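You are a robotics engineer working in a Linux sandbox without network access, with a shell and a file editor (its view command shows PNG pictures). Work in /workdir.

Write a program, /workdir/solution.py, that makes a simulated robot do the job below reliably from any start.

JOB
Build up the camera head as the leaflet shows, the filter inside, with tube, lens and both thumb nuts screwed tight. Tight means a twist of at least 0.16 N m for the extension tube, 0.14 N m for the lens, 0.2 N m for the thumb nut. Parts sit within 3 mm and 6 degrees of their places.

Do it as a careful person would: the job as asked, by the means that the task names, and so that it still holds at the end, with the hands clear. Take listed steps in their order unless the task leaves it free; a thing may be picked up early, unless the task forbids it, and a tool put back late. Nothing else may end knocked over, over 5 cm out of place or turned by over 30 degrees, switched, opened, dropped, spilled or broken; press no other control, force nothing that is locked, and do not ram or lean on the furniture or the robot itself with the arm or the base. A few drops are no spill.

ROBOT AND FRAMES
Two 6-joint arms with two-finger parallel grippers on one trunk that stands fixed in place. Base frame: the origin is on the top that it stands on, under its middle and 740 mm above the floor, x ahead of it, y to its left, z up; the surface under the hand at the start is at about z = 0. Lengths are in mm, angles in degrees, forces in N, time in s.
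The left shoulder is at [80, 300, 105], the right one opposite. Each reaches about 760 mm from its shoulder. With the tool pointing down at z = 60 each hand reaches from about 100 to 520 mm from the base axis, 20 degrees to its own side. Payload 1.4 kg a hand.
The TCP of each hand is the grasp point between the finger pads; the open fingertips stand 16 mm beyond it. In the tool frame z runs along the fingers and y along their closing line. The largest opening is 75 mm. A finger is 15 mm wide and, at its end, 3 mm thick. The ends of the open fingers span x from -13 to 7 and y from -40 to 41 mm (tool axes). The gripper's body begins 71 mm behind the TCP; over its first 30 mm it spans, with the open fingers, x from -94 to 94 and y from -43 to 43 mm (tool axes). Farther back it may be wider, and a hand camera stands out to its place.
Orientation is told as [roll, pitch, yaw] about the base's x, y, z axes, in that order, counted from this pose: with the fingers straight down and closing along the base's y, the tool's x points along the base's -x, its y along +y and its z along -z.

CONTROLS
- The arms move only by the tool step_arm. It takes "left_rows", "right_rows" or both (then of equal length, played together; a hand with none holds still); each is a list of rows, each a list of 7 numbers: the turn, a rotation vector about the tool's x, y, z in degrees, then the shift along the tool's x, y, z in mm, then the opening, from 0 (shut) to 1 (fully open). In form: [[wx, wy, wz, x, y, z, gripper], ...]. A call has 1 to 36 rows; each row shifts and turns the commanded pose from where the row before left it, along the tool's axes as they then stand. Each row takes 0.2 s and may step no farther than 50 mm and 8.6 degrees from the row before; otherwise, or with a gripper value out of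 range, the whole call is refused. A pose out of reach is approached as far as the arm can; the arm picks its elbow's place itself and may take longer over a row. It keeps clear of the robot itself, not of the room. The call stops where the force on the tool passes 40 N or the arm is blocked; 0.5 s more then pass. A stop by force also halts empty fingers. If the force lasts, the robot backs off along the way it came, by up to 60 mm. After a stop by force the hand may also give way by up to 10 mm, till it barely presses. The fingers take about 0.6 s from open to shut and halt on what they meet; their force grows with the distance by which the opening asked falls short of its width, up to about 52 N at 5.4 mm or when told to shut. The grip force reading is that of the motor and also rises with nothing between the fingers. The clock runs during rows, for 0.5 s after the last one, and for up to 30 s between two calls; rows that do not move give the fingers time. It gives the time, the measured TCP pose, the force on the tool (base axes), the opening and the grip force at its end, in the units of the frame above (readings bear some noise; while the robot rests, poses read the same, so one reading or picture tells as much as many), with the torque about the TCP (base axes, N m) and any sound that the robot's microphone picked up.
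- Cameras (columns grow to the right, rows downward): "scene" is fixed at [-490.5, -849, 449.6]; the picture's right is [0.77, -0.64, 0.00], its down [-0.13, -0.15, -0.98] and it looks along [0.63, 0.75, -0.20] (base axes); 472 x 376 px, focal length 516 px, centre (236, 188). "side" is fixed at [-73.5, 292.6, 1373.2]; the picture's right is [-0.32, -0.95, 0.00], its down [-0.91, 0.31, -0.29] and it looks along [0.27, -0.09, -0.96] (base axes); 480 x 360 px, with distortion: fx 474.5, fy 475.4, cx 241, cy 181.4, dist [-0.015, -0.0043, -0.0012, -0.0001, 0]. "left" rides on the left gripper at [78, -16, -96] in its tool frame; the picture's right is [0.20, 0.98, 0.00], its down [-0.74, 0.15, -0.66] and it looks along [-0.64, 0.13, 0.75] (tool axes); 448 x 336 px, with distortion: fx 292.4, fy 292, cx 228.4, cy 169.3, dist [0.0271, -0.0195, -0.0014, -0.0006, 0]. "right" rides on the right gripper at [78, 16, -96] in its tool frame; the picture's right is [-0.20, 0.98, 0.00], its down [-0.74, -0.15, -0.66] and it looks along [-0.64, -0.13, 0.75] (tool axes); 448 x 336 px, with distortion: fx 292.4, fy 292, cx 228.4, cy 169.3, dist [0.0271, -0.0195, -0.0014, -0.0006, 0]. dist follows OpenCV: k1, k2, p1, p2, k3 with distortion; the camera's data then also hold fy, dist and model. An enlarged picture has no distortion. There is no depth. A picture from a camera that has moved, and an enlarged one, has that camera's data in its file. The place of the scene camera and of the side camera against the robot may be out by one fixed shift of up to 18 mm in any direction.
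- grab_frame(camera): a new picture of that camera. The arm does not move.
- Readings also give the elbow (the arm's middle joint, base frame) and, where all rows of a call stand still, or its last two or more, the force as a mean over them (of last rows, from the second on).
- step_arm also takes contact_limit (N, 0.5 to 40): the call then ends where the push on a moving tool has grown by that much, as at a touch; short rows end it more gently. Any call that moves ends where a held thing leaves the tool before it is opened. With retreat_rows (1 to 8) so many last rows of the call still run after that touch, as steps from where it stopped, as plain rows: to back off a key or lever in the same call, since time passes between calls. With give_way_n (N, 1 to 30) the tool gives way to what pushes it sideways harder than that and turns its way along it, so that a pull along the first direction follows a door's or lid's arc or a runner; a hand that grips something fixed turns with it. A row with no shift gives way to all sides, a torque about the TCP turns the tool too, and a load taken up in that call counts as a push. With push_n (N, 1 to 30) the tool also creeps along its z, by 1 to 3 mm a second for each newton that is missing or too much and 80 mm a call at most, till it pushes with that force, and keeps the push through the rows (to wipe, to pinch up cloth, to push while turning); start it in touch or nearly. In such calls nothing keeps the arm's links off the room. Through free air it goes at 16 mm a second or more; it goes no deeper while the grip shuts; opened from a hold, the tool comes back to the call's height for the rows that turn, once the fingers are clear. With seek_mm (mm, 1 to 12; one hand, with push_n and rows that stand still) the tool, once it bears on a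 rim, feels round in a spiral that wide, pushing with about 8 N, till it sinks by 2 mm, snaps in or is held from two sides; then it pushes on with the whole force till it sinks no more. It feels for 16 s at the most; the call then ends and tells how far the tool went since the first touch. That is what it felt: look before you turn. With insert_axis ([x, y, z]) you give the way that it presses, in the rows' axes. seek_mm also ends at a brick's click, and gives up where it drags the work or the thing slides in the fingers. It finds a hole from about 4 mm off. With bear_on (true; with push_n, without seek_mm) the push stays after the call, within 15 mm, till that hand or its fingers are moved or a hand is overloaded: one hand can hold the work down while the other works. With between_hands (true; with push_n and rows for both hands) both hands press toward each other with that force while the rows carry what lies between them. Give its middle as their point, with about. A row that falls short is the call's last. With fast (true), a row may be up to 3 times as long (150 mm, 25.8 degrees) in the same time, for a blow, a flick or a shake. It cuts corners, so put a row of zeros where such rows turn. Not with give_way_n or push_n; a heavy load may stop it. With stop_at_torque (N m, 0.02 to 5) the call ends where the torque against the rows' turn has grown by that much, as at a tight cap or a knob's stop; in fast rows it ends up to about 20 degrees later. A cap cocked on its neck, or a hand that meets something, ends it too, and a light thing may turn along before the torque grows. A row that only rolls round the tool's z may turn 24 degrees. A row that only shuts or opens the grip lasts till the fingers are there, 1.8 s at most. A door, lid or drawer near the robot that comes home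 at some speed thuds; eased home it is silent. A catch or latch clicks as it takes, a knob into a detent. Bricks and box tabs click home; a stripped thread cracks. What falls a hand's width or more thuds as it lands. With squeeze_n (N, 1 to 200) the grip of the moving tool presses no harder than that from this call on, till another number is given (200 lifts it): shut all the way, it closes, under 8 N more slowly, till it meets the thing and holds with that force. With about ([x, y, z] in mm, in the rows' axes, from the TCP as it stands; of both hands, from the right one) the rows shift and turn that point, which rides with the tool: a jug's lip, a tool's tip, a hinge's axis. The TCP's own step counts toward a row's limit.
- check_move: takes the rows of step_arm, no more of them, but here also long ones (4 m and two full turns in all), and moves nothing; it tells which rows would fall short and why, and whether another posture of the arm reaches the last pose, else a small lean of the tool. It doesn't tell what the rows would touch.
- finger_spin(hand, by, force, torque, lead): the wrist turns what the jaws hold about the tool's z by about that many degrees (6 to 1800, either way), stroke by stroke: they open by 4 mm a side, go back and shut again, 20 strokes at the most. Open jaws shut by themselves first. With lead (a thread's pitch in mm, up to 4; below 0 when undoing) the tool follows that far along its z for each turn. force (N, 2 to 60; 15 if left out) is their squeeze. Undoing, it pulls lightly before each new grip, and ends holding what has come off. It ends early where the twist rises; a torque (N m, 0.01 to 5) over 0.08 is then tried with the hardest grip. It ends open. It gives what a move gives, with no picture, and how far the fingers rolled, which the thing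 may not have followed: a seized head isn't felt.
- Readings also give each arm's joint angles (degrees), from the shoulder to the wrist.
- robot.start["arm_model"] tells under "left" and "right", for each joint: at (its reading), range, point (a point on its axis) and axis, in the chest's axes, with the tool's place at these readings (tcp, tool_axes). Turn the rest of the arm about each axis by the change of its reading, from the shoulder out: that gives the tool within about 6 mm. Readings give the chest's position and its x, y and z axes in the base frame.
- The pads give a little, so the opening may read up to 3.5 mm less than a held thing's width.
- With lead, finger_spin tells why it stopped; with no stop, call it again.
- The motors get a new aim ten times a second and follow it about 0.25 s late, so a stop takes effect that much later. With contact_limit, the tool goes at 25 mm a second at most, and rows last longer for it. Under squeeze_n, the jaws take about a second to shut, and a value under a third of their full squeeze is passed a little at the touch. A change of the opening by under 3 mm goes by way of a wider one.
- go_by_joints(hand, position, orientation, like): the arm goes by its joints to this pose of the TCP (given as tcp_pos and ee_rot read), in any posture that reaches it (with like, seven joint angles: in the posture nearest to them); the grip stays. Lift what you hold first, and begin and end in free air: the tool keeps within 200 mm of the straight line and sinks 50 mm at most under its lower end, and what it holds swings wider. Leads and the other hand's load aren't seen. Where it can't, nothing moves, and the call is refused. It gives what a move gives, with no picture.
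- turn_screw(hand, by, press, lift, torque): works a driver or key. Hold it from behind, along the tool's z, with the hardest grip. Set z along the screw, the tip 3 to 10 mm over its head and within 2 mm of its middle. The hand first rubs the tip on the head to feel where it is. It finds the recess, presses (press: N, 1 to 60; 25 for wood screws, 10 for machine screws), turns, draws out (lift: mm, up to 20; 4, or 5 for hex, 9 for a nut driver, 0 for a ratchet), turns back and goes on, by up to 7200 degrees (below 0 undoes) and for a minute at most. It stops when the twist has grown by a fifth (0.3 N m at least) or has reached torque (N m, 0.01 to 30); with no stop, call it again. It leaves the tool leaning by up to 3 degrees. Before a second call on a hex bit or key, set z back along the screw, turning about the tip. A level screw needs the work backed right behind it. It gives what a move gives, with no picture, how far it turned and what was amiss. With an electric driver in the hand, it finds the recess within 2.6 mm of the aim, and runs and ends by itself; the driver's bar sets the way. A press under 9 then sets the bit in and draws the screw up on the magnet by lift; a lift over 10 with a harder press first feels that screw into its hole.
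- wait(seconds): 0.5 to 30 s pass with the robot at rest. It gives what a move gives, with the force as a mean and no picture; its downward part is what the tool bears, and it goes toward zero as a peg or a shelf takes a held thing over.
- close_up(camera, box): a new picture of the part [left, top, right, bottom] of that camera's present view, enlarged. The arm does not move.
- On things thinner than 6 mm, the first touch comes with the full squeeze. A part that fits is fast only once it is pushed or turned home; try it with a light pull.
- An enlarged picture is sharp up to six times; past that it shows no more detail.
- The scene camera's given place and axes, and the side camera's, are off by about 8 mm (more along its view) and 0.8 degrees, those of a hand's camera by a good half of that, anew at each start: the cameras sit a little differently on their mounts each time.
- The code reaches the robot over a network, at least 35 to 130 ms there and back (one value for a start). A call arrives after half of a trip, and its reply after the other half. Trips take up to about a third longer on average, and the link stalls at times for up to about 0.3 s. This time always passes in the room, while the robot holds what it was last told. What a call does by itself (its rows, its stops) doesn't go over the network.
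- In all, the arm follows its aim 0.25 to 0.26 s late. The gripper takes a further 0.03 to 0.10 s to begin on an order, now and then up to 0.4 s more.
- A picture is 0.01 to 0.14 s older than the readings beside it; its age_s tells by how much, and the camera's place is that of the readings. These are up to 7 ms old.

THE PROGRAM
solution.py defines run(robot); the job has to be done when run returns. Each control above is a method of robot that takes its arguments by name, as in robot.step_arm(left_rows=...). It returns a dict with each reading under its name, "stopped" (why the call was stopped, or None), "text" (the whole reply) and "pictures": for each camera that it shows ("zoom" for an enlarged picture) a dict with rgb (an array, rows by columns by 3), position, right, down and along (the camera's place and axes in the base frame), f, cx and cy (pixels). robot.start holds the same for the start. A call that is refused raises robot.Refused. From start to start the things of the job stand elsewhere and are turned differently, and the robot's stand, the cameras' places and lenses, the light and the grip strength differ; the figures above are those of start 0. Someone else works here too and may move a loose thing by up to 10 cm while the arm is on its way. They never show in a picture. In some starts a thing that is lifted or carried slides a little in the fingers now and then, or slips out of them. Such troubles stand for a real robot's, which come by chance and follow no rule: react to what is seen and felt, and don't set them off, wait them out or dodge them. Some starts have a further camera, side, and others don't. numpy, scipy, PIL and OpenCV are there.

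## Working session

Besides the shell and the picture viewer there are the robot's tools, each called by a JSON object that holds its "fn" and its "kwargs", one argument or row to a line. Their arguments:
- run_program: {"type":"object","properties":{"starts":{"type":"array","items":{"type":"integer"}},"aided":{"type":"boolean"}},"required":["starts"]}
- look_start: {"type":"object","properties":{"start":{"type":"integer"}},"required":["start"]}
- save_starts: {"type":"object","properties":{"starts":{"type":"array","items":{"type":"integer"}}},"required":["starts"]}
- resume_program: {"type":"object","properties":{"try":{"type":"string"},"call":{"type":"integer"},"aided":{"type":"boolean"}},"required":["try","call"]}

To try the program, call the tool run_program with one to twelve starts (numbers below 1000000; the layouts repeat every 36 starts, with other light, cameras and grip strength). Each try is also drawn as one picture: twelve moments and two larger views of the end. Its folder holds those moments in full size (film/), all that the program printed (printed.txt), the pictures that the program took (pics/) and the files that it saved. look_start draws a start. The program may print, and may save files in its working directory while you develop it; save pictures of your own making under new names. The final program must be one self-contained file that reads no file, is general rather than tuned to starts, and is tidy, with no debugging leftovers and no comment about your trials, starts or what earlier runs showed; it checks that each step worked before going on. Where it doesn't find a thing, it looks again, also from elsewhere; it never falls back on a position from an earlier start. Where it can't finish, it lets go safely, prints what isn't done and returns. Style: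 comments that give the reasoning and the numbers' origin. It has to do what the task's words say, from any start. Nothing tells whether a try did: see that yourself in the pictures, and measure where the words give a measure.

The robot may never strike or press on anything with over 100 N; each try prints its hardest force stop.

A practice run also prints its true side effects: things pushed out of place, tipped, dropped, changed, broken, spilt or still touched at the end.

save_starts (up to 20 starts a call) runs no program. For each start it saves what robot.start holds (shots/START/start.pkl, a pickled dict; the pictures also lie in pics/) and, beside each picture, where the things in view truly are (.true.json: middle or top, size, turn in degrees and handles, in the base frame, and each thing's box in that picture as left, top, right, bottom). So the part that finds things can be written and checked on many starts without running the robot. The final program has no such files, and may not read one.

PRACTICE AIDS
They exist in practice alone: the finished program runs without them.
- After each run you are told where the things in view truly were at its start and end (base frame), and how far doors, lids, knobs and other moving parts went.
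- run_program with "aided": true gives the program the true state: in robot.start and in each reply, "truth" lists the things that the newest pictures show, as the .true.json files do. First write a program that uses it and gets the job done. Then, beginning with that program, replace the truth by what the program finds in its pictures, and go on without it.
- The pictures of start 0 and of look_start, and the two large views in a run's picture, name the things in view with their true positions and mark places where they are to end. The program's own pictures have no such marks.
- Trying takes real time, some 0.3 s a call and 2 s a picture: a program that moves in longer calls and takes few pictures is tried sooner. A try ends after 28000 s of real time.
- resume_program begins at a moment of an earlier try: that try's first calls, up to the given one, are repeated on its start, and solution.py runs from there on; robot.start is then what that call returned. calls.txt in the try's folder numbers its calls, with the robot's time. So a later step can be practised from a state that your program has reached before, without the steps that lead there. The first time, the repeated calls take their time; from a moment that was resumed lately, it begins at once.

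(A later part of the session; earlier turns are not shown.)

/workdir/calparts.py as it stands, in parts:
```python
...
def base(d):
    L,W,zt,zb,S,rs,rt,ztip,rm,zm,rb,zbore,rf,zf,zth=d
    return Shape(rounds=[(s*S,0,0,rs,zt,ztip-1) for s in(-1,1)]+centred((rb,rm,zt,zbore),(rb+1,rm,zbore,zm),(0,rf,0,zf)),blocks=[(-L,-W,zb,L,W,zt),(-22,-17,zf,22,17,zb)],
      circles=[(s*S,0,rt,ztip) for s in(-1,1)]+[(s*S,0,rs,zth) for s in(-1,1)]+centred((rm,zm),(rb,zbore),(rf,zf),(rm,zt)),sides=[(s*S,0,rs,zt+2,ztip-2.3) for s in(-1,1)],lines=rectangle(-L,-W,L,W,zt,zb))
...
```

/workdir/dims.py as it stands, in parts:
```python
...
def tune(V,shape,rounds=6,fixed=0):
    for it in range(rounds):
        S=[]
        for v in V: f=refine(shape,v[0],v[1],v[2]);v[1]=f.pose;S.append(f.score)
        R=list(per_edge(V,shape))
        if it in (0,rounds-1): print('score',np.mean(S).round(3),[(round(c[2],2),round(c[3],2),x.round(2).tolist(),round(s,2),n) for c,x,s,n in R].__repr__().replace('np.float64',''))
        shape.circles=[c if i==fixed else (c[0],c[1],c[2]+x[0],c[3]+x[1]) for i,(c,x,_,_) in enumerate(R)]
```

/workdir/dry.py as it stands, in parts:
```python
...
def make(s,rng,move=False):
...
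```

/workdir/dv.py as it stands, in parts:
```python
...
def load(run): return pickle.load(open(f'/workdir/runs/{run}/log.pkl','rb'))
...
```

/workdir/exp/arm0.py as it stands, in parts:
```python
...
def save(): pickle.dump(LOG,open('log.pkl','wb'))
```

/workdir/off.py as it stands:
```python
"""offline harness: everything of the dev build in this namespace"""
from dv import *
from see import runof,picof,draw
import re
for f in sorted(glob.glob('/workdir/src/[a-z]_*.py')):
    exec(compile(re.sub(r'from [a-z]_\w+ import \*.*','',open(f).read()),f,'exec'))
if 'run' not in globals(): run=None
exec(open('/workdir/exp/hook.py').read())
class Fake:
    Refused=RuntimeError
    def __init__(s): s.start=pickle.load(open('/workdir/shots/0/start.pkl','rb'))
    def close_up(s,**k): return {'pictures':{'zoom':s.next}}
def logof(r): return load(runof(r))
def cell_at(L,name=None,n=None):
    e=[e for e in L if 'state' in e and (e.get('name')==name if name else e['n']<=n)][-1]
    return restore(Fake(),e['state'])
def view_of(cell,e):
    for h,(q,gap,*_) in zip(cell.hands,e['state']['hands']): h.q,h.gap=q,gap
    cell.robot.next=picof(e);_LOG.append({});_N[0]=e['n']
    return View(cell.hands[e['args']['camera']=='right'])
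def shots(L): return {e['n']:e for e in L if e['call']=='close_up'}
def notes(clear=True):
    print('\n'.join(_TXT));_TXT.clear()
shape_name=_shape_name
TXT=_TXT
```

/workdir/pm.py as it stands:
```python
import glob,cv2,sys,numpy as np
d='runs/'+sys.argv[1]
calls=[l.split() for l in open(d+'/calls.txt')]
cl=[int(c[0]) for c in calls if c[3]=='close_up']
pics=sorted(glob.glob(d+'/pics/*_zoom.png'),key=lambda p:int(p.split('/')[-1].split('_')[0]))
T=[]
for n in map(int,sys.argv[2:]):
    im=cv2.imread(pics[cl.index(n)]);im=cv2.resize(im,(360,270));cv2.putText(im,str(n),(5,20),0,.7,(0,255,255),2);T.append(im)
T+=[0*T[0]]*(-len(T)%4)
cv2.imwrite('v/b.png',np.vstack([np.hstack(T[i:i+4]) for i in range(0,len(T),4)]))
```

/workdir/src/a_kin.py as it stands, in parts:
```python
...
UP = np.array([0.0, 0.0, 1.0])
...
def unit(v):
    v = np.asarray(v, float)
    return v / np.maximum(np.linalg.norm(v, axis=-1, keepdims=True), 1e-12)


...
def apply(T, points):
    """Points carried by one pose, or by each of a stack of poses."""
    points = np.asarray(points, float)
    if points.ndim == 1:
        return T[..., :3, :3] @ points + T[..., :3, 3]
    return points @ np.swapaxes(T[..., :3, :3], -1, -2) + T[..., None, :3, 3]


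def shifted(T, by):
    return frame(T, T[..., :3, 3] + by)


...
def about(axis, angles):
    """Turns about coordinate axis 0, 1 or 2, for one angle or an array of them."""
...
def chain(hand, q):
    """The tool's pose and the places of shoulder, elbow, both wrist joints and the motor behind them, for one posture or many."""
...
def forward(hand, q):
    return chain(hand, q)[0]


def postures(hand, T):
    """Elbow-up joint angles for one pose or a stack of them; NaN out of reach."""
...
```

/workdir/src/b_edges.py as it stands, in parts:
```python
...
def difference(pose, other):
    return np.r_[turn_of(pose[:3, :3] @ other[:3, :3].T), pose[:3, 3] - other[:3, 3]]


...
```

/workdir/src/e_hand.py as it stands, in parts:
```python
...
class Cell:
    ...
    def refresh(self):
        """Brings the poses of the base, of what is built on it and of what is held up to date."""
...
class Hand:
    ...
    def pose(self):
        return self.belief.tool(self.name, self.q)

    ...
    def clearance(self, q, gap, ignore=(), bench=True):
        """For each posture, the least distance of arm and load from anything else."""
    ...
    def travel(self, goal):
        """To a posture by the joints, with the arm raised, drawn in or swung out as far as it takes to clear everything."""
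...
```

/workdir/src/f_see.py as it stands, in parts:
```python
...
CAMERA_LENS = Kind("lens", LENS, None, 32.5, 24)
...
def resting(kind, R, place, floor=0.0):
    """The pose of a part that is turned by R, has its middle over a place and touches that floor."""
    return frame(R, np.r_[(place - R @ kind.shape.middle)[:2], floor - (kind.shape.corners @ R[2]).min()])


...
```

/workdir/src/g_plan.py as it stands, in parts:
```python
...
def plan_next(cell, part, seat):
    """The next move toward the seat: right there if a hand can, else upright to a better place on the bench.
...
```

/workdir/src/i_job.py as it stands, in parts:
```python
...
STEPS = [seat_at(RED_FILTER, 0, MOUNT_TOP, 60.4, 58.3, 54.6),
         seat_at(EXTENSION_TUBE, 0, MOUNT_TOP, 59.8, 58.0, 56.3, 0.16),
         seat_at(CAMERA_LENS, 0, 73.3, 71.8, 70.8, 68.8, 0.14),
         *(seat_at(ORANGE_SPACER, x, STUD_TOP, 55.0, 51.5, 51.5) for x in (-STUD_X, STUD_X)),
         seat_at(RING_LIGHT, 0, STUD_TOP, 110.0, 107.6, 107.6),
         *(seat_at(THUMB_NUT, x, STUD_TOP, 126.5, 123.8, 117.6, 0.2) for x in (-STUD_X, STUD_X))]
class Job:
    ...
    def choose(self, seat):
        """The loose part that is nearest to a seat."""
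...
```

{"fn": "run_program", "kwargs": {
  "starts": [369483,983361,556454,60133,869417,885060,810260,788541,611813,557760,260842,564824]
}}

```text
start 369483: the program ran to its end; ended at 1769 s after 702 calls; force stops 0; side effects: none; picture: runs/042_start369483/film.png
truly, at the start (base frame, mm): red filter middle [126.0, 207.0, 5.0], turned 6.0 degrees; ring light middle [315.0, 6.0, 11.0], turned 72.0 degrees; spacer middle [367.0, 186.0, 28.0], turned 42.0 degrees; spacer middle [190.0, 230.0, 28.0], turned 111.0 degrees; extension tube middle [213.0, 158.0, 9.0], turned 49.0 degrees; lens middle [114.0, 437.0, 19.0], turned -8.0 degrees; thumb nut middle [193.0, 13.0, 8.0], turned -152.0 degrees; thumb nut middle [440.0, -193.0, 8.0], turned -121.0 degrees; optics board middle [320.0, 320.0, 11.0], turned -90.0 degrees; light rest middle [360.0, -120.0, 6.0], turned -90.0 degrees; leaflet middle [529.0, 123.0, 133.0], turned -89.0 degrees; box of nitrile gloves middle [640.0, 630.0, 33.0], turned -86.0 degrees
truly, at the end (base frame, mm): red filter middle [320.0, 100.0, 59.0], turned -173.0 degrees; ring light middle [320.0, 100.0, 116.0], turned 90.0 degrees; spacer middle [320.0, 44.0, 80.0], turned 53.0 degrees; spacer middle [320.0, 156.0, 80.0], turned 44.0 degrees; extension tube middle [320.0, 100.0, 65.0], turned -30.0 degrees; lens middle [320.0, 100.0, 88.0], turned 77.0 degrees; thumb nut middle [320.0, 44.0, 125.0], turned 119.0 degrees; thumb nut middle [320.0, 156.0, 125.0], turned -101.0 degrees; optics board middle [320.0, 320.0, 11.0], turned -90.0 degrees; light rest middle [360.0, -120.0, 6.0], turned -90.0 degrees; leaflet middle [529.0, 123.0, 133.0], turned -89.0 degrees
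the left arm fell short of a pose or met something; trying again
the left arm fell short of a pose or met something; trying again
the extension tube is not where it was; trying again

start 983361: the program ran to its end; ended at 1586 s after 670 calls; force stops 0; side effects: none; picture: runs/042_start983361/film.png
truly, at the start (base frame, mm): red filter middle [260.0, 115.0, 5.0], turned 122.0 degrees; ring light middle [363.0, -332.0, 8.0], turned 178.0 degrees; spacer middle [483.0, -105.0, 28.0], turned -137.0 degrees; spacer middle [373.0, -65.0, 28.0], turned 110.0 degrees; extension tube middle [178.0, -77.0, 9.0], turned 159.0 degrees; lens middle [255.0, -207.0, 19.0], turned -179.0 degrees; thumb nut middle [267.0, -119.0, 8.0], turned -174.0 degrees; thumb nut middle [428.0, -208.0, 8.0], turned 93.0 degrees; light rest middle [356.0, -418.0, 6.0], turned -114.0 degrees; optics board middle [370.0, 70.0, 11.0], turned -90.0 degrees; leaflet middle [632.0, -146.0, 133.0], turned -87.0 degrees; box of nitrile gloves middle [690.0, 380.0, 33.0], turned -86.0 degrees
truly, at the end (base frame, mm): red filter middle [370.0, -150.0, 59.0], turned 94.0 degrees; ring light middle [370.0, -150.0, 116.0], turned -90.0 degrees; spacer middle [370.0, -94.0, 80.0], turned -160.0 degrees; spacer middle [370.0, -206.0, 80.0], turned 151.0 degrees; extension tube middle [370.0, -150.0, 65.0], turned 80.0 degrees; lens middle [370.0, -150.0, 88.0], turned -178.0 degrees; thumb nut middle [370.0, -94.0, 125.0], turned -127.0 degrees; thumb nut middle [370.0, -206.0, 125.0], turned -91.0 degrees; light rest middle [356.0, -418.0, 6.0], turned -114.0 degrees

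start 556454: the program ran to its end; ended at 1612 s after 659 calls; force stops 0; side effects: none; picture: runs/042_start556454/film.png
truly, at the start (base frame, mm): red filter middle [347.0, -135.0, 5.0], turned 41.0 degrees; ring light middle [207.0, -416.0, 8.0], turned -51.0 degrees; spacer middle [413.0, 107.0, 34.0], turned 140.0 degrees; spacer middle [260.0, -8.0, 28.0], turned -13.0 degrees; extension tube middle [430.0, -145.0, 9.0], turned -80.0 degrees; lens middle [491.0, 257.0, 19.0], turned -115.0 degrees; thumb nut middle [207.0, 102.0, 8.0], turned -70.0 degrees; thumb nut middle [213.0, -374.0, 8.0], turned -150.0 degrees; light rest middle [410.0, -270.0, 6.0], turned -90.0 degrees; optics board middle [370.0, 170.0, 11.0], turned -90.0 degrees; box of nitrile gloves middle [690.0, 480.0, 33.0], turned -86.0 degrees; leaflet middle [667.0, 11.0, 133.0], turned -95.0 degrees
truly, at the end (base frame, mm): red filter middle [370.0, -50.0, 59.0], turned -88.0 degrees; ring light middle [370.0, -50.0, 116.0], turned 90.0 degrees; spacer middle [371.0, 6.0, 80.0], turned 91.0 degrees; spacer middle [370.0, -106.0, 80.0], turned 28.0 degrees; extension tube middle [370.0, -50.0, 65.0], turned 1.0 degrees; lens middle [370.0, -50.0, 88.0], turned -144.0 degrees; thumb nut middle [370.0, -106.0, 125.0], turned -61.0 degrees; thumb nut middle [370.0, 6.0, 125.0], turned -17.0 degrees; light rest middle [410.0, -270.0, 6.0], turned -90.0 degrees; optics board middle [370.0, 170.0, 11.0], turned -90.0 degrees

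start 60133: the program ran to its end; ended at 1580 s after 644 calls; force stops 0; side effects: none; picture: runs/042_start60133/film.png
truly, at the start (base frame, mm): red filter middle [368.0, 76.0, 5.0], turned 81.0 degrees; ring light middle [252.0, -320.0, 17.0], turned -164.0 degrees; spacer middle [317.0, 92.0, 28.0], turned 136.0 degrees; spacer middle [256.0, 78.0, 28.0], turned 76.0 degrees; extension tube middle [224.0, -89.0, 9.0], turned -176.0 degrees; lens middle [169.0, 92.0, 19.0], turned 72.0 degrees; thumb nut middle [424.0, -98.0, 8.0], turned -118.0 degrees; thumb nut middle [281.0, 32.0, 8.0], turned -43.0 degrees; optics board middle [320.0, 220.0, 11.0], turned -90.0 degrees; light rest middle [295.0, -269.0, 6.0], turned -107.0 degrees; leaflet middle [606.0, -107.0, 133.0], turned -98.0 degrees; box of nitrile gloves middle [640.0, 530.0, 33.0], turned -86.0 degrees
truly, at the end (base frame, mm): red filter middle [320.0, 0.0, 59.0], turned -128.0 degrees; ring light middle [320.0, 0.0, 116.0], turned 90.0 degrees; spacer middle [320.0, -56.0, 80.0], turned 178.0 degrees; spacer middle [321.0, 56.0, 80.0], turned 155.0 degrees; extension tube middle [320.0, 0.0, 65.0], turned -114.0 degrees; lens middle [320.0, 0.0, 88.0], turned -161.0 degrees; thumb nut middle [320.0, 56.0, 125.0], turned -119.0 degrees; thumb nut middle [320.0, -56.0, 125.0], turned -86.0 degrees; light rest middle [295.0, -269.0, 6.0], turned -107.0 degrees; optics board middle [320.0, 220.0, 11.0], turned -90.0 degrees

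start 869417: the program ran to its end; ended at 1610 s after 652 calls; force stops 0; side effects: none; picture: runs/042_start869417/film.png
truly, at the start (base frame, mm): red filter middle [431.0, 589.0, 5.0], turned 9.0 degrees; ring light middle [384.0, 124.0, 16.0], turned 55.0 degrees; spacer middle [407.0, 509.0, 28.0], turned -127.0 degrees; spacer middle [274.0, 433.0, 34.0], turned 46.0 degrees; extension tube middle [203.0, 178.0, 9.0], turned -95.0 degrees; lens middle [305.0, 276.0, 19.0], turned 144.0 degrees; thumb nut middle [351.0, -136.0, 8.0], turned 178.0 degrees; thumb nut middle [286.0, 126.0, 8.0], turned -11.0 degrees; optics board middle [304.0, 430.0, 11.0], turned -85.0 degrees; light rest middle [357.0, 44.0, 6.0], turned -98.0 degrees
truly, at the end (base frame, mm): red filter middle [370.0, 200.0, 59.0], turned 130.0 degrees; ring light middle [370.0, 200.0, 116.0], turned 90.0 degrees; spacer middle [371.0, 256.0, 80.0], turned -137.0 degrees; spacer middle [370.0, 144.0, 80.0], turned 55.0 degrees; extension tube middle [370.0, 200.0, 65.0], turned 150.0 degrees; lens middle [370.0, 200.0, 88.0], turned 140.0 degrees; thumb nut middle [370.0, 256.0, 125.0], turned 164.0 degrees; thumb nut middle [370.0, 144.0, 125.0], turned 39.0 degrees; optics board middle [304.0, 430.0, 11.0], turned -85.0 degrees

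start 885060: the program ran to its end; ended at 1627 s after 654 calls; force stops 0; side effects: none; picture: runs/042_start885060/film.png
truly, at the start (base frame, mm): red filter middle [424.0, 453.0, 5.0], turned 92.0 degrees; ring light middle [384.0, -29.0, 8.0], turned 4.0 degrees; spacer middle [386.0, 175.0, 28.0], turned -169.0 degrees; spacer middle [289.0, 167.0, 28.0], turned -17.0 degrees; extension tube middle [182.0, 167.0, 9.0], turned -65.0 degrees; lens middle [492.0, 167.0, 19.0], turned 1.0 degrees; thumb nut middle [233.0, 32.0, 8.0], turned 79.0 degrees; thumb nut middle [300.0, 58.0, 8.0], turned 128.0 degrees; optics board middle [370.0, 320.0, 11.0], turned -90.0 degrees; light rest middle [361.0, -108.0, 6.0], turned -120.0 degrees; leaflet middle [646.0, 62.0, 133.0], turned -97.0 degrees
truly, at the end (base frame, mm): red filter middle [370.0, 100.0, 59.0], turned 79.0 degrees; ring light middle [370.0, 100.0, 116.0], turned -90.0 degrees; spacer middle [370.0, 44.0, 80.0], turned -46.0 degrees; spacer middle [371.0, 156.0, 80.0], turned -66.0 degrees; extension tube middle [370.0, 100.0, 65.0], turned -144.0 degrees; lens middle [370.0, 100.0, 88.0], turned 1.0 degrees; thumb nut middle [370.0, 156.0, 125.0], turned 22.0 degrees; thumb nut middle [370.0, 44.0, 125.0], turned 83.0 degrees; optics board middle [370.0, 320.0, 11.0], turned -90.0 degrees
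the ring light is not where it was; trying again

start 810260: the program ran to its end; ended at 1518 s after 631 calls; force stops 0; side effects: none; picture: runs/042_start810260/film.png
truly, at the start (base frame, mm): red filter middle [339.0, 558.0, 5.0], turned -169.0 degrees; ring light middle [488.0, -61.0, 15.0], turned 110.0 degrees; spacer middle [420.0, 520.0, 28.0], turned -162.0 degrees; spacer middle [541.0, 215.0, 28.0], turned -53.0 degrees; extension tube middle [305.0, 233.0, 9.0], turned 57.0 degrees; lens middle [471.0, 186.0, 19.0], turned 3.0 degrees; thumb nut middle [224.0, -185.0, 8.0], turned -119.0 degrees; thumb nut middle [251.0, -135.0, 8.0], turned 45.0 degrees; optics board middle [370.0, 370.0, 11.0], turned -90.0 degrees; light rest middle [456.0, -49.0, 6.0], turned -123.0 degrees; leaflet middle [677.0, 183.0, 133.0], turned -90.0 degrees
truly, at the end (base frame, mm): red filter middle [370.0, 150.0, 59.0], turned 38.0 degrees; ring light middle [370.0, 150.0, 116.0], turned 90.0 degrees; spacer middle [370.0, 206.0, 80.0], turned 158.0 degrees; spacer middle [370.0, 94.0, 80.0], turned -91.0 degrees; extension tube middle [370.0, 150.0, 65.0], turned 46.0 degrees; lens middle [370.0, 150.0, 88.0], turned 3.0 degrees; thumb nut middle [370.0, 206.0, 125.0], turned 20.0 degrees; thumb nut middle [370.0, 94.0, 125.0], turned 120.0 degrees; optics board middle [370.0, 370.0, 11.0], turned -90.0 degrees

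start 788541: the program ran to its end; ended at 1987 s after 843 calls; force stops 0; side effects: none; picture: runs/042_start788541/film.png
truly, at the start (base frame, mm): red filter middle [277.0, 186.0, 11.0], turned -94.0 degrees; ring light middle [342.0, -498.0, 15.0], turned 85.0 degrees; spacer middle [452.0, -81.0, 28.0], turned 41.0 degrees; spacer middle [262.0, -52.0, 28.0], turned -2.0 degrees; extension tube middle [327.0, -65.0, 9.0], turned -179.0 degrees; lens middle [535.0, 180.0, 19.0], turned 15.0 degrees; thumb nut middle [156.0, -107.0, 8.0], turned 15.0 degrees; thumb nut middle [443.0, -172.0, 8.0], turned -109.0 degrees; light rest middle [332.0, -394.0, 6.0], turned -78.0 degrees; optics board middle [330.0, 114.0, 11.0], turned -90.0 degrees; leaflet middle [644.0, -121.0, 133.0], turned -82.0 degrees; box of nitrile gloves middle [690.0, 380.0, 33.0], turned -86.0 degrees
truly, at the end (base frame, mm): red filter middle [370.0, -150.0, 59.0], turned 80.0 degrees; ring light middle [370.0, -150.0, 116.0], turned -90.0 degrees; spacer middle [370.0, -206.0, 80.0], turned 63.0 degrees; spacer middle [370.0, -94.0, 80.0], turned 25.0 degrees; extension tube middle [370.0, -150.0, 65.0], turned -179.0 degrees; lens middle [370.0, -150.0, 88.0], turned -116.0 degrees; thumb nut middle [370.0, -206.0, 125.0], turned -21.0 degrees; thumb nut middle [370.0, -94.0, 125.0], turned 91.0 degrees; light rest middle [332.0, -394.0, 6.0], turned -78.0 degrees; optics board middle [330.0, 114.0, 11.0], turned -90.0 degrees
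the right arm stopped in row 14 (right hand): the held thing left the tool; the commanded pose is now the measured one; trying again
the left arm has no free way; trying again
the left arm stopped in row 8 (left hand): the held thing left the tool; the commanded pose is now the measured one; trying again
the thumb nut is not where it was; trying again

start 611813: the program ran to its end; ended at 1742 s after 738 calls; force stops 0; side effects: none; picture: runs/042_start611813/film.png
truly, at the start (base frame, mm): red filter middle [573.0, 213.0, 5.0], turned 160.0 degrees; ring light middle [267.0, -270.0, 14.0], turned -148.0 degrees; spacer middle [293.0, -16.0, 28.0], turned 175.0 degrees; spacer middle [449.0, 32.0, 28.0], turned -120.0 degrees; extension tube middle [214.0, 151.0, 9.0], turned -77.0 degrees; lens middle [412.0, 204.0, 25.0], turned 5.0 degrees; thumb nut middle [226.0, -129.0, 8.0], turned -149.0 degrees; thumb nut middle [389.0, 44.0, 8.0], turned -74.0 degrees; optics board middle [355.0, 216.0, 11.0], turned -104.0 degrees; light rest middle [324.0, -180.0, 6.0], turned -70.0 degrees; leaflet middle [610.0, -44.0, 133.0], turned -85.0 degrees; box of nitrile gloves middle [690.0, 480.0, 33.0], turned -86.0 degrees
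truly, at the end (base frame, mm): red filter middle [370.0, -50.0, 59.0], turned 20.0 degrees; ring light middle [370.0, -50.0, 116.0], turned -90.0 degrees; spacer middle [370.0, -106.0, 80.0], turned -145.0 degrees; spacer middle [371.0, 6.0, 80.0], turned -78.0 degrees; extension tube middle [370.0, -50.0, 65.0], turned -156.0 degrees; lens middle [370.0, -50.0, 88.0], turned -24.0 degrees; thumb nut middle [370.0, -106.0, 125.0], turned -92.0 degrees; thumb nut middle [370.0, 6.0, 125.0], turned 10.0 degrees; optics board middle [355.0, 216.0, 11.0], turned -104.0 degrees; light rest middle [324.0, -180.0, 6.0], turned -70.0 degrees
the ring light is not where it was; trying again

start 557760: the program ran to its end; ended at 1909 s after 872 calls; force stops 0; side effects: none; picture: runs/042_start557760/film.png
truly, at the start (base frame, mm): red filter middle [316.0, 55.0, 5.0], turned -1.0 degrees; ring light middle [389.0, -43.0, 8.0], turned -21.0 degrees; spacer middle [498.0, 306.0, 28.0], turned -56.0 degrees; spacer middle [517.0, 44.0, 28.0], turned 154.0 degrees; extension tube middle [464.0, 137.0, 9.0], turned 34.0 degrees; lens middle [297.0, 160.0, 19.0], turned -35.0 degrees; thumb nut middle [235.0, -123.0, 8.0], turned -124.0 degrees; thumb nut middle [333.0, -178.0, 8.0], turned -169.0 degrees; optics board middle [370.0, 270.0, 11.0], turned -90.0 degrees; light rest middle [410.0, -170.0, 6.0], turned -90.0 degrees; leaflet middle [662.0, 113.0, 133.0], turned -97.0 degrees; box of nitrile gloves middle [690.0, 580.0, 33.0], turned -86.0 degrees
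truly, at the end (base frame, mm): red filter middle [370.0, 50.0, 59.0], turned -54.0 degrees; ring light middle [370.0, 50.0, 116.0], turned -90.0 degrees; spacer middle [370.0, 106.0, 80.0], turned -95.0 degrees; spacer middle [370.0, -6.0, 80.0], turned -174.0 degrees; extension tube middle [370.0, 50.0, 65.0], turned 44.0 degrees; lens middle [370.0, 50.0, 88.0], turned -107.0 degrees; thumb nut middle [370.0, 106.0, 125.0], turned 158.0 degrees; thumb nut middle [370.0, -6.0, 125.0], turned -100.0 degrees; optics board middle [370.0, 270.0, 11.0], turned -90.0 degrees; light rest middle [410.0, -170.0, 6.0], turned -90.0 degrees
the left arm stopped in row 12 (left hand): the held thing left the tool; the commanded pose is now the measured one; trying again

start 260842: the program ran to its end; ended at 1480 s after 610 calls; force stops 0; side effects: none; picture: runs/042_start260842/film.png
truly, at the start (base frame, mm): red filter middle [467.0, 262.0, 5.0], turned 33.0 degrees; ring light middle [312.0, -272.0, 20.0], turned 83.0 degrees; spacer middle [146.0, 48.0, 28.0], turned -56.0 degrees; spacer middle [220.0, -70.0, 28.0], turned 172.0 degrees; extension tube middle [279.0, -101.0, 9.0], turned 165.0 degrees; lens middle [223.0, -9.0, 19.0], turned 129.0 degrees; thumb nut middle [227.0, -220.0, 8.0], turned 129.0 degrees; thumb nut middle [462.0, -139.0, 8.0], turned 58.0 degrees; light rest middle [305.0, -306.0, 6.0], turned -98.0 degrees; optics board middle [370.0, 170.0, 11.0], turned -90.0 degrees; leaflet middle [651.0, 63.0, 133.0], turned -96.0 degrees; box of nitrile gloves middle [690.0, 480.0, 33.0], turned -86.0 degrees
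truly, at the end (base frame, mm): red filter middle [370.0, -50.0, 59.0], turned -51.0 degrees; ring light middle [370.0, -50.0, 116.0], turned 90.0 degrees; spacer middle [370.0, 6.0, 80.0], turned 53.0 degrees; spacer middle [370.0, -106.0, 80.0], turned -150.0 degrees; extension tube middle [370.0, -50.0, 65.0], turned -165.0 degrees; lens middle [370.0, -50.0, 88.0], turned 34.0 degrees; thumb nut middle [370.0, 6.0, 125.0], turned -170.0 degrees; thumb nut middle [370.0, -106.0, 125.0], turned 43.0 degrees; light rest middle [305.0, -306.0, 6.0], turned -98.0 degrees; optics board middle [370.0, 170.0, 11.0], turned -90.0 degrees

start 564824: the program ran to its end; ended at 1376 s after 489 calls; force stops 2, the hardest at 48 N; side effects: none; picture: runs/042_start564824/film.png
truly, at the start (base frame, mm): red filter middle [134.0, 231.0, 5.0], turned 153.0 degrees; ring light middle [114.0, 149.0, 8.0], turned -15.0 degrees; spacer middle [209.0, 392.0, 28.0], turned 175.0 degrees; spacer middle [316.0, 559.0, 28.0], turned 156.0 degrees; extension tube middle [419.0, 445.0, 13.0], turned -36.0 degrees; lens middle [272.0, 248.0, 19.0], turned 69.0 degrees; thumb nut middle [319.0, 42.0, 8.0], turned -176.0 degrees; thumb nut middle [388.0, 99.0, 8.0], turned -21.0 degrees; optics board middle [344.0, 387.0, 11.0], turned -102.0 degrees; light rest middle [310.0, -70.0, 6.0], turned -90.0 degrees; leaflet middle [544.0, 51.0, 133.0], turned -88.0 degrees; box of nitrile gloves middle [590.0, 680.0, 33.0], turned -86.0 degrees
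truly, at the end (base frame, mm): red filter middle [270.0, 150.0, 59.0], turned 112.0 degrees; ring light middle [171.0, -25.0, 8.0], turned 0.0 degrees; spacer middle [209.0, 392.0, 28.0], turned 175.0 degrees; spacer middle [316.0, 559.0, 28.0], turned 156.0 degrees; extension tube middle [270.0, 150.0, 65.0], turned -129.0 degrees; lens middle [236.0, 222.0, 16.0], turned 127.0 degrees; thumb nut middle [319.0, 42.0, 8.0], turned -176.0 degrees; thumb nut middle [388.0, 99.0, 8.0], turned -21.0 degrees; optics board middle [344.0, 387.0, 11.0], turned -102.0 degrees
the left arm stopped in row 15 (left hand): the held thing left the tool; the commanded pose is now the measured one; trying again
the left arm stopped in row 8 (left hand): the held thing left the tool; the commanded pose is now the measured one; trying again
the left arm has no free way; trying again
the left arm has no free way; trying again
the left arm has no free way; trying again
the left arm has no free way; trying again
no hand can move the lens; trying again
no hand can move the lens; trying again
the left arm stopped in row 8 (left hand): the force on the tool passed its limit at 48 N (the readings are from after the stop); the commanded pose is now the measured one; trying again
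no hand can move the lens; trying again
no hand can move the lens; trying again
the left arm stopped in row 8 (left hand): the force on the tool passed its limit at 46 N (the readings are from after the stop); the commanded pose is now the measured one; trying again
no hand can move the lens; trying again
no hand can move the lens; trying again
no hand can move the lens; trying again
Stopped: something is in the left hand's way. Not built in: lens, spacer, spacer, ring light, thumb nut, thumb nut.
```

View /workdir/runs/042_start564824/film.png

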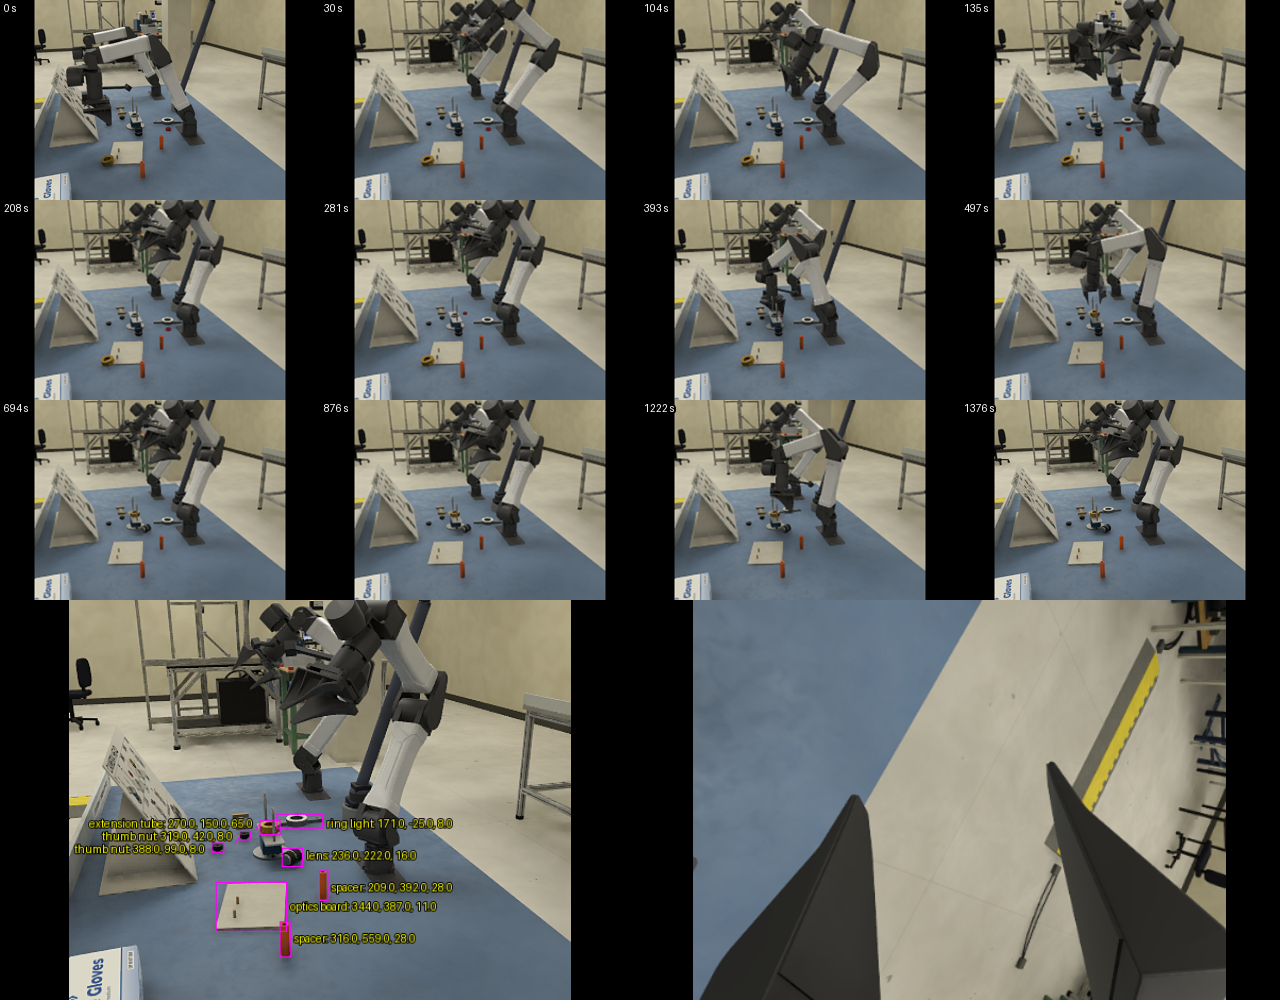

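```bash
cd /workdir; sed -n 225,489p runs/042_start564824/calls.txt | awk '{c=substr($4,1,1); if(c=="s") printf "%d ", $2; else printf "%s%s ", c,$1}'
```

```text
465 466 467 468 c229 c230 470 472 473 c234 474 475 c237 478 485 g240 496 c242 c243 499 c245 501 507 510 515 518 524 525 c253 529 533 536 541 545 550 551 c261 555 560 563 568 572 576 577 c269 581 586 589 593 596 601 602 c277 606 610 613 619 622 627 628 c285 g286 632 634 635 636 637 637 638 639 640 642 643 644 645 647 c301 c302 650 657 g305 664 c307 666 c309 668 670 c312 672 673 674 675 676 679 g319 680 683 685 g323 689 c325 c326 693 g328 695 c330 698 c332 700 c334 703 c336 707 g338 710 c340 713 c342 716 c344 718 c346 722 g348 729 c350 c351 c352 737 g354 757 c356 c357 764 g359 784 c361 c362 790 g364 827 c366 c367 833 g369 869 c371 c372 876 g374 912 c376 c377 919 g379 928 c381 931 c383 933 c385 934 935 937 939 943 c391 946 947 949 c395 950 951 c398 953 959 g401 995 c403 c404 1002 g406 1016 c408 1018 c410 1020 1021 1023 1024 1025 1027 1028 1029 1031 g420 1033 1035 1040 g424 1046 c426 c427 1052 g429 1089 c431 c432 1095 g434 1132 c436 c437 1139 g439 1153 c441 1155 c443 1157 1158 1160 1161 1162 1164 1165 1166 1168 g453 1170 1172 1177 g457 1181 c459 c460 1186 g462 1222 c464 c465 1228 g467 1265 c469 c470 1271 g472 1308 c474 c475 1315 g477 1354 1356 c480 1358 c482 1360 1361 1362 1364 1372 1375 g489 
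```

```bash
cd /workdir; python3 pm.py 042_start564824 351 357 381 398 408 410 443 482; cat > pj.py <<'E'
import glob,json,sys,numpy as np
d='runs/'+sys.argv[1]
calls=[l.split() for l in open(d+'/calls.txt')]
cl=[int(c[0]) for c in calls if c[3]=='close_up']
pics=sorted(glob.glob(d+'/pics/*_zoom.json'),key=lambda p:int(p.split('/')[-1].split('_')[0]))
for n in map(int,sys.argv[2:]):
    j=json.load(open(pics[cl.index(n)]));R=np.array([j['right'],j['down'],j['along']]).T
    r=R@[(224-j['cx'])/j['f'],(168-j['cy'])/j['f'],1];p=np.array(j['position'])
    print(n,p,j['along'],j['down'],(p+r*(8-p[2])/r[2]).round())
E
python3 pj.py 042_start564824 351 357 381 398 408 410 443 482
```

```text
351 [112.6 180.8 195.1] [0.7443, 0.135, -0.654] [0.6676, -0.1758, 0.7234] [242. 221.   8.]
357 [181.2 338.9 188.9] [0.4781, -0.533, -0.6982] [0.8554, 0.1022, 0.5078] [235. 215.   8.]
381 [ 38.  161.1 168.7] [0.6385, -0.0698, -0.7665] [0.762, -0.083, 0.6423] [132. 155.   8.]
398 [ 93.  -37.5 123.1] [0.6318, 0.1184, -0.766] [0.757, 0.1184, 0.6426] [169. -20.   8.]
408 [131.2 133.1  73.6] [0.7449, 0.6671, -0.0118] [-0.1677, 0.2045, 0.9644] [273. 271.   8.]
410 [132.7 132.3  61.3] [0.7308, 0.6825, 0.0069] [-0.183, 0.1861, 0.9653] [249. 239.   8.]
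443 [131.1 133.5  64.6] [0.7328, 0.6804, -0.005] [-0.1764, 0.1969, 0.9645] [247. 238.   8.]
482 [274.8 263.  173.8] [-0.3673, -0.3703, -0.8532] [-0.5955, -0.611, 0.5216] [235. 219.   8.]
```

View /workdir/v/b.png

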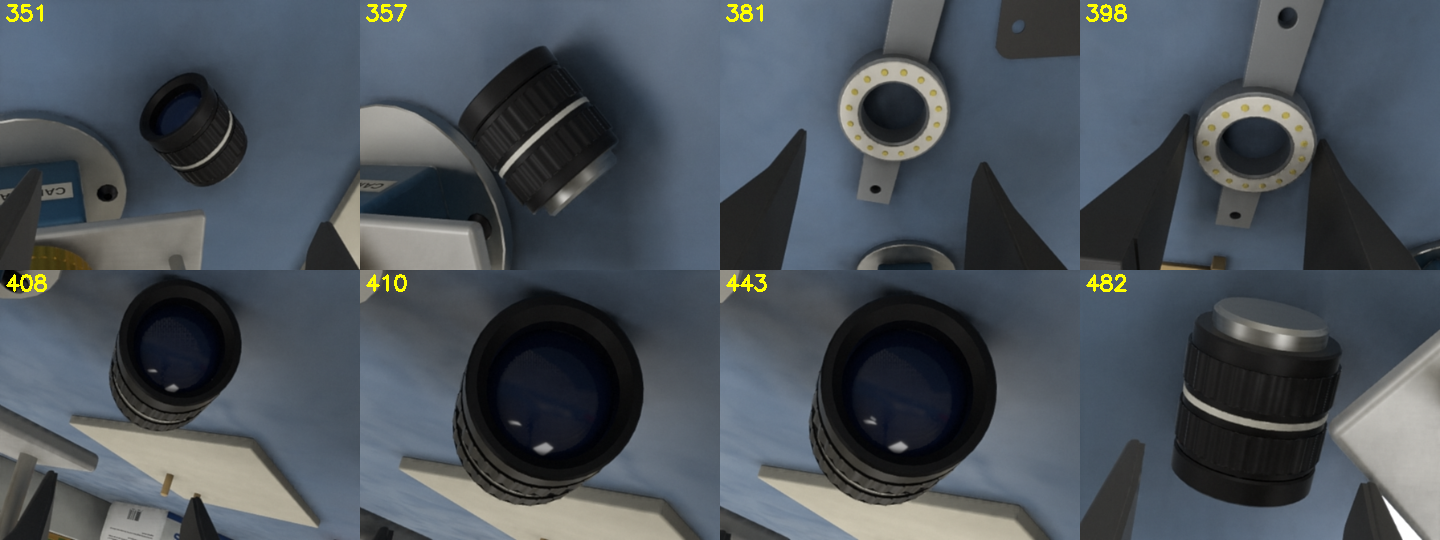

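```bash
cd /workdir; cat > solution.py <<'E'
def run(robot):
    print({k:v for k,v in robot.start.items() if k.startswith('left') or k=='stopped'})
    print([l for l in robot.start.get('text','').splitlines() if not l.startswith(('left','right','chest','clock'))])
    robot.grab_frame(camera='scene')
    robot.close_up(camera='scene',box=[200,120,400,270])
E
grep -n "Q_MIN\|Q_MAX\|^FOOT" src/a_kin.py | head; cat > t62.py <<'E'
from dry import *
def setup(seed):
    cell=make(20,np.random.default_rng(seed));job=Job.__new__(Job);job.cell=cell
    for seat in STEPS[:2]: job.choose(seat).on_base=seat.pose
    cell.refresh();lens=job.choose(STEPS[2])
    lens.pose=resting(CAMERA_LENS,about(2,-140)@about(1,90),cell.base.pose[:3,3]+(-34,72,0));return cell,lens
if __name__=='__main__':
  for seed in (0,1):
    cell,lens=setup(seed)
    for k in range(4):
        t=time.time()
        try:
            p=plan_next(cell,lens,STEPS[2]);h=p.hand;T=lens.pose@p.grip;h.shunned.append(T);h.opening=p.opening;h.glide=lambda r,s:None
            q=h.postures(shifted(T,p.hover*UP));print(seed,h.name,round(p.worth,2),p.seat is STEPS[2],p.hover,p.aside.round(),T[:3,2],h.postures(T).round(),'room',h.clearance([q],p.opening),round(time.time()-t))
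            h.travel(q)
        except Trouble as e: print('  !',e)
E
python3 t62.py
```

```text
13:FOOT = {"left": np.array([60.0, 300.0, 105.0]), "right": np.array([60.0, -300.0, 105.0])}
16:Q_MIN = np.array([-148.0, -88.0, 2.0, -88.0, 2.0, -118.0])
17:Q_MAX = np.array([173.0, 118.0, 175.0, 88.0, 178.0, 118.0])
0 left 1.19 True 45.0 [-6. 10.  0.] [ 0.57  0.09 -0.81] [ 69. -23. 159.  36. 125. -69.] room [12.06] 11
0 left 1.02 True 22 [-6. 10.  0.] [ 0.35  0.48 -0.81] [ 66.   4. 140.  56. 121. -73.] room [0.1] 10
  ! the left arm has no free way
0 left 0.79 True 45.0 [-6. 10.  0.] [ 0.57  0.09 -0.81] [ 69. -23. 159.  36. 125. -69.] room [12.06] 9
0 left 0.62 True 22 [-6. 10.  0.] [ 0.35  0.48 -0.81] [ 66.   4. 140.  56. 121. -73.] room [0.1] 10
  ! the left arm has no free way
1 left 1.12 True 22 [-6. 10.  0.] [ 0.44  0.37 -0.82] [ 67.  -4. 146.  53. 121. -70.] room [-0.09] 10
  ! the left arm has no free way
1 left 0.72 True 22 [-6. 10.  0.] [ 0.44  0.37 -0.82] [ 67.  -4. 146.  53. 121. -70.] room [-0.09] 10
  ! the left arm has no free way
1 left 0.32 True 22 [-6. 10.  0.] [ 0.44  0.37 -0.82] [ 67.  -4. 146.  53. 121. -70.] room [-0.09] 50
  ! the left arm has no free way
  ! no hand can move the lens
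```

{"fn": "resume_program", "kwargs": {
  "try": "042_start564824",
  "call": 418
}}

```text
start 564824: the program ran to its end; ended at 1030 s after 2 calls; force stops 0; side effects: none; picture: runs/043_start564824/film.png
truly, at the start (base frame, mm): red filter middle [134.0, 231.0, 5.0], turned 153.0 degrees; ring light middle [114.0, 149.0, 8.0], turned -15.0 degrees; spacer middle [209.0, 392.0, 28.0], turned 175.0 degrees; spacer middle [316.0, 559.0, 28.0], turned 156.0 degrees; extension tube middle [419.0, 445.0, 13.0], turned -36.0 degrees; lens middle [272.0, 248.0, 19.0], turned 69.0 degrees; thumb nut middle [319.0, 42.0, 8.0], turned -176.0 degrees; thumb nut middle [388.0, 99.0, 8.0], turned -21.0 degrees; optics board middle [344.0, 387.0, 11.0], turned -102.0 degrees; light rest middle [310.0, -70.0, 6.0], turned -90.0 degrees; leaflet middle [544.0, 51.0, 133.0], turned -88.0 degrees; box of nitrile gloves middle [590.0, 680.0, 33.0], turned -86.0 degrees
truly, at the end (base frame, mm): red filter middle [270.0, 150.0, 59.0], turned 112.0 degrees; ring light middle [171.0, -25.0, 8.0], turned 0.0 degrees; spacer middle [209.0, 392.0, 28.0], turned 175.0 degrees; spacer middle [316.0, 559.0, 28.0], turned 156.0 degrees; extension tube middle [270.0, 150.0, 65.0], turned -129.0 degrees; lens middle [236.0, 222.0, 16.0], turned 127.0 degrees; thumb nut middle [319.0, 42.0, 8.0], turned -176.0 degrees; thumb nut middle [388.0, 99.0, 8.0], turned -21.0 degrees; optics board middle [344.0, 387.0, 11.0], turned -102.0 degrees; light rest middle [310.0, -70.0, 6.0], turned -90.0 degrees; leaflet middle [544.0, 51.0, 133.0], turned -88.0 degrees
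{'stopped': None, 'left_tcp_pos': [224.7, 216.0, 57.8], 'left_ee_rot': [-10.2, -50.1, 44.1], 'left_force': [-10.8, -3.4, 16.9], 'left_torque': [-0.18, -0.37, -0.21], 'left_finger_gap': 38.9, 'left_grip_force': 0.0, 'left_joint angles': [60.4, -24.3, 0.0, 145.4, 60.5, 140.9, 100.5], 'left_elbow': [16.0, 377.0, 346.0], "left joints allow a turn about the tool's z of": [40.0, -10.0]}
[]
```

```bash
cd /workdir; cp final_3.py solution.py; ls runs/043_start564824/pics | tr '\n' ' '; python3 - <<'E'
import cv2,glob
im=cv2.imread(sorted(glob.glob('runs/043_start564824/pics/*zoom.png'))[-1]);cv2.imwrite('v/b.png',cv2.resize(im,None,fx=1.6,fy=1.6,interpolation=cv2.INTER_CUBIC))
E
sed -n 10,75p src/a_kin.py
```

```text
466_scene.json 466_scene.png 467_zoom.json 467_zoom.png MIRROR = {"left": -1.0, "right": 1.0}
# Link sizes as robot.start["arm_model"] gives them. The fixed third joint of
# the readings is left out, so a posture has six angles.
FOOT = {"left": np.array([60.0, 300.0, 105.0]), "right": np.array([60.0, -300.0, 105.0])}
SHOULDER, UPPER_ARM, FOREARM, FOREARM_KINK, WRIST, WRIST_MOTOR = 20.0, 264.0, 252.24, 13.76, 74.0, 60.0
TCP_FROM_WRIST = np.array([44.0, 0.0, 166.3])
Q_MIN = np.array([-148.0, -88.0, 2.0, -88.0, 2.0, -118.0])
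Q_MAX = np.array([173.0, 118.0, 175.0, 88.0, 178.0, 118.0])


def unit(v):
    v = np.asarray(v, float)
    return v / np.maximum(np.linalg.norm(v, axis=-1, keepdims=True), 1e-12)


def turn(rotvec):
    return cv2.Rodrigues(np.radians(np.asarray(rotvec, float)))[0]


def turn_of(R):
    return Rotation.from_matrix(R[:3, :3]).as_rotvec(degrees=True)


def turn_onto(a, b):
    """The least turn that takes direction a to direction b."""
    axis = np.cross(a, b)
    return turn(unit(axis) * np.degrees(np.arctan2(np.linalg.norm(axis), np.dot(a, b))))


def angle_between(a, b):
    return np.degrees(np.arctan2(np.linalg.norm(np.cross(a, b)), np.dot(a, b)))


def heading(v):
    return np.degrees(np.arctan2(v[1], v[0]))


def wrap(angle, period=360.0):
    return (angle + period / 2) % period - period / 2


def frame(R=None, p=(0, 0, 0)):
    R = np.eye(3) if R is None else R[..., :3, :3]
    T = np.zeros(np.broadcast_shapes(R.shape[:-2], np.shape(p)[:-1]) + (4, 4))
    T[..., :3, :3], T[..., :3, 3], T[..., 3, 3] = R, p, 1
    return T


def inv(T):
    return np.linalg.inv(T)


def apply(T, points):
    """Points carried by one pose, or by each of a stack of poses."""
    points = np.asarray(points, float)
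    if points.ndim == 1:
        return T[..., :3, :3] @ points + T[..., :3, 3]
    return points @ np.swapaxes(T[..., :3, :3], -1, -2) + T[..., None, :3, 3]


def shifted(T, by):
    return frame(T, T[..., :3, 3] + by)


def turned_about(T, R, point):
    return frame(R, point - R @ point) @ T
```

View /workdir/v/b.png

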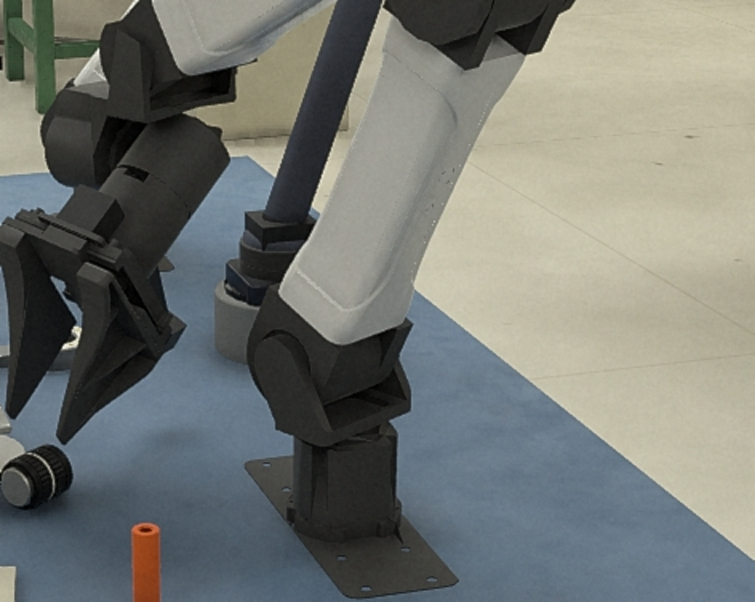

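```bash
cd /workdir; sed -n 83,104p src/a_kin.py; cat > t63.py <<'E'
from off import *
rows=[]
for d in sorted(glob.glob('runs/03[4679]*')+glob.glob('runs/041*')):
    try: L=logof(d[5:])
    except Exception: continue
    for e in L:
        if e['call']=='step_arm':
            h='left' if 'left_rows' in e['args'] else 'right';r=e['reply'];q=np.delete(r[h+'_joint angles'],2)
            rows.append([*q,np.linalg.norm(r[h+'_force']),np.linalg.norm(r[h+'_torque']),h=='left'])
R=np.array(rows);np.save('q.npy',R)
print('q5   ',*[f'{b:8d}' for b in range(10,180,10) if abs(b-85)>20])
for a in range(30,90,10):
    print(f'q4 {a}',*[(f'{m.sum():4d}:{R[m,6].max():3.0f}' if (m:=(R[:,3]>=a)&(R[:,3]<a+10)&(R[:,4]>=b)&(R[:,4]<b+10)).any() else ' '*8) for b in range(10,180,10) if abs(b-85)>20])
E
python3 t63.py
```

```text
    """Turns about coordinate axis 0, 1 or 2, for one angle or an array of them."""
    a = np.radians(angles)
    i, j = (axis + 1) % 3, (axis + 2) % 3
    R = np.zeros(np.shape(a) + (3, 3))
    R[..., axis, axis] = 1
    R[..., i, i] = R[..., j, j] = np.cos(a)
    R[..., j, i], R[..., i, j] = np.sin(a), -np.sin(a)
    return R


def chain(hand, q):
    """The tool's pose and the places of shoulder, elbow, both wrist joints and the motor behind them, for one posture or many."""
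    m = MIRROR[hand]
    swing, lift, elbow, pitch, nod, roll = np.moveaxis(np.asarray(q, float), -1, 0)
    R = about(2, m * swing)
    places = [FOOT[hand] + SHOULDER * R[..., 0]]
    for length, slope in ((UPPER_ARM, lift), (FOREARM, lift + elbow - FOREARM_KINK), (WRIST, lift + elbow + pitch)):
        places.append(places[-1] + length * (R @ about(1, slope))[..., 2])
    R = R @ about(1, lift + elbow + pitch - 180)
    wrist, motor = places[-1], places[-1] + WRIST_MOTOR * R[..., 0]
    R = R @ about(0, -m * (nod - 90)) @ about(2, -m * roll) @ TOOL_DOWN
    return frame(R, wrist + R @ TCP_FROM_WRIST), np.stack(places + [motor], axis=-2)
q5          10       20       30       40       50       60      110      120      130      140      150      160      170
q4 30             1:  5   10:  7   36: 21   72: 10   70:  5   38:  5   34:  5   19:  6                                    
q4 40                     12:  4   21:  8   48:  8   82:  6  145:  8   20:  5   25:  6    1:  4                           
q4 50                      6:  4   39:  7  120: 11  415: 12  242:  9   15:  5   48:  8    2:  3                           
q4 60             4:  4   16:  4   45: 10  237: 10  880: 13  379: 10   43:  5   44:  5    1:  2                           
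q4 70             4:  3   24:  8   14:  6   75: 12 1023: 15  203: 11   96: 10   28:  4    8:  3                           
q4 80                      2:  3    2:  6    8: 10  301: 13   20:  7   17:  8   11:  4                                    
```

```bash
cd /workdir; cat > t64.py <<'E'
from off import *
q=np.array([60.4,-24.3,145.4,60.5,140.9,100.5]);F=np.array([-10.8,-3.4,16.9]);M=np.array([-.18,-.37,-.21])
T=forward('left',q)
print([round((lambda d:(np.radians(d[:3])@M+d[3:]@F/1000)/np.radians(.01))(difference(forward('left',q+.01*e),T)),2) for e in np.eye(6)])
print(chain('left',q)[1].round(),T[:3,3]);r=np.cross(F,M)/(F@F)*1000;print('line of action',T[:3,:3].T@r,T[:3,:3].T@unit(F))
for s in (-1,1): print(apply(T,np.array([(6,s*21,16),(-6,s*21,16),(-28,s*22,-10)])).round())
R=np.load('q.npy');m=(R[:,3]>58)&(abs(R[:,4]-90)>49);print(R[m][:,[3,4,6,8]].round()[::3].tolist())
E
python3 t64.py | sed 's/np.float64//g'
```

```text
[(1.68), (-2.5), (-3.76), (0.13), (0.42), (0.06)]
[[ 70. 283. 105.]
 [ 16. 377. 346.]
 [135. 168. 270.]
 [134. 170. 196.]
 [164. 117. 195.]] [224.67 216.18  57.84]
line of action [ -8.29 -21.1    0.94] [-0.32  0.08 -0.94]
[[245. 203.  46.]
 [250. 208.  55.]
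 [244. 207.  88.]]
[[220. 237.  41.]
 [226. 242.  50.]
 [218. 242.  83.]]
[[78.0, 40.0, 8.0, 0.0], [77.0, 32.0, 5.0, 1.0], [69.0, 32.0, 2.0, 1.0], [76.0, 34.0, 3.0, 1.0], [79.0, 34.0, 5.0, 1.0], [72.0, 35.0, 5.0, 0.0], [68.0, 41.0, 4.0, 0.0], [58.0, 35.0, 4.0, 0.0], [67.0, 40.0, 6.0, 0.0], [71.0, 38.0, 4.0, 1.0], [74.0, 26.0, 1.0, 0.0], [60.0, 26.0, 2.0, 1.0], [81.0, 33.0, 3.0, 0.0], [79.0, 40.0, 6.0, 0.0], [72.0, 140.0, 2.0, 1.0], [76.0, 29.0, 2.0, 0.0], [78.0, 35.0, 1.0, 0.0], [71.0, 34.0, 5.0, 1.0], [72.0, 36.0, 4.0, 1.0], [81.0, 40.0, 6.0, 0.0], [66.0, 41.0, 3.0, 0.0], [68.0, 143.0, 2.0, 1.0], [79.0, 144.0, 3.0, 0.0]]
```

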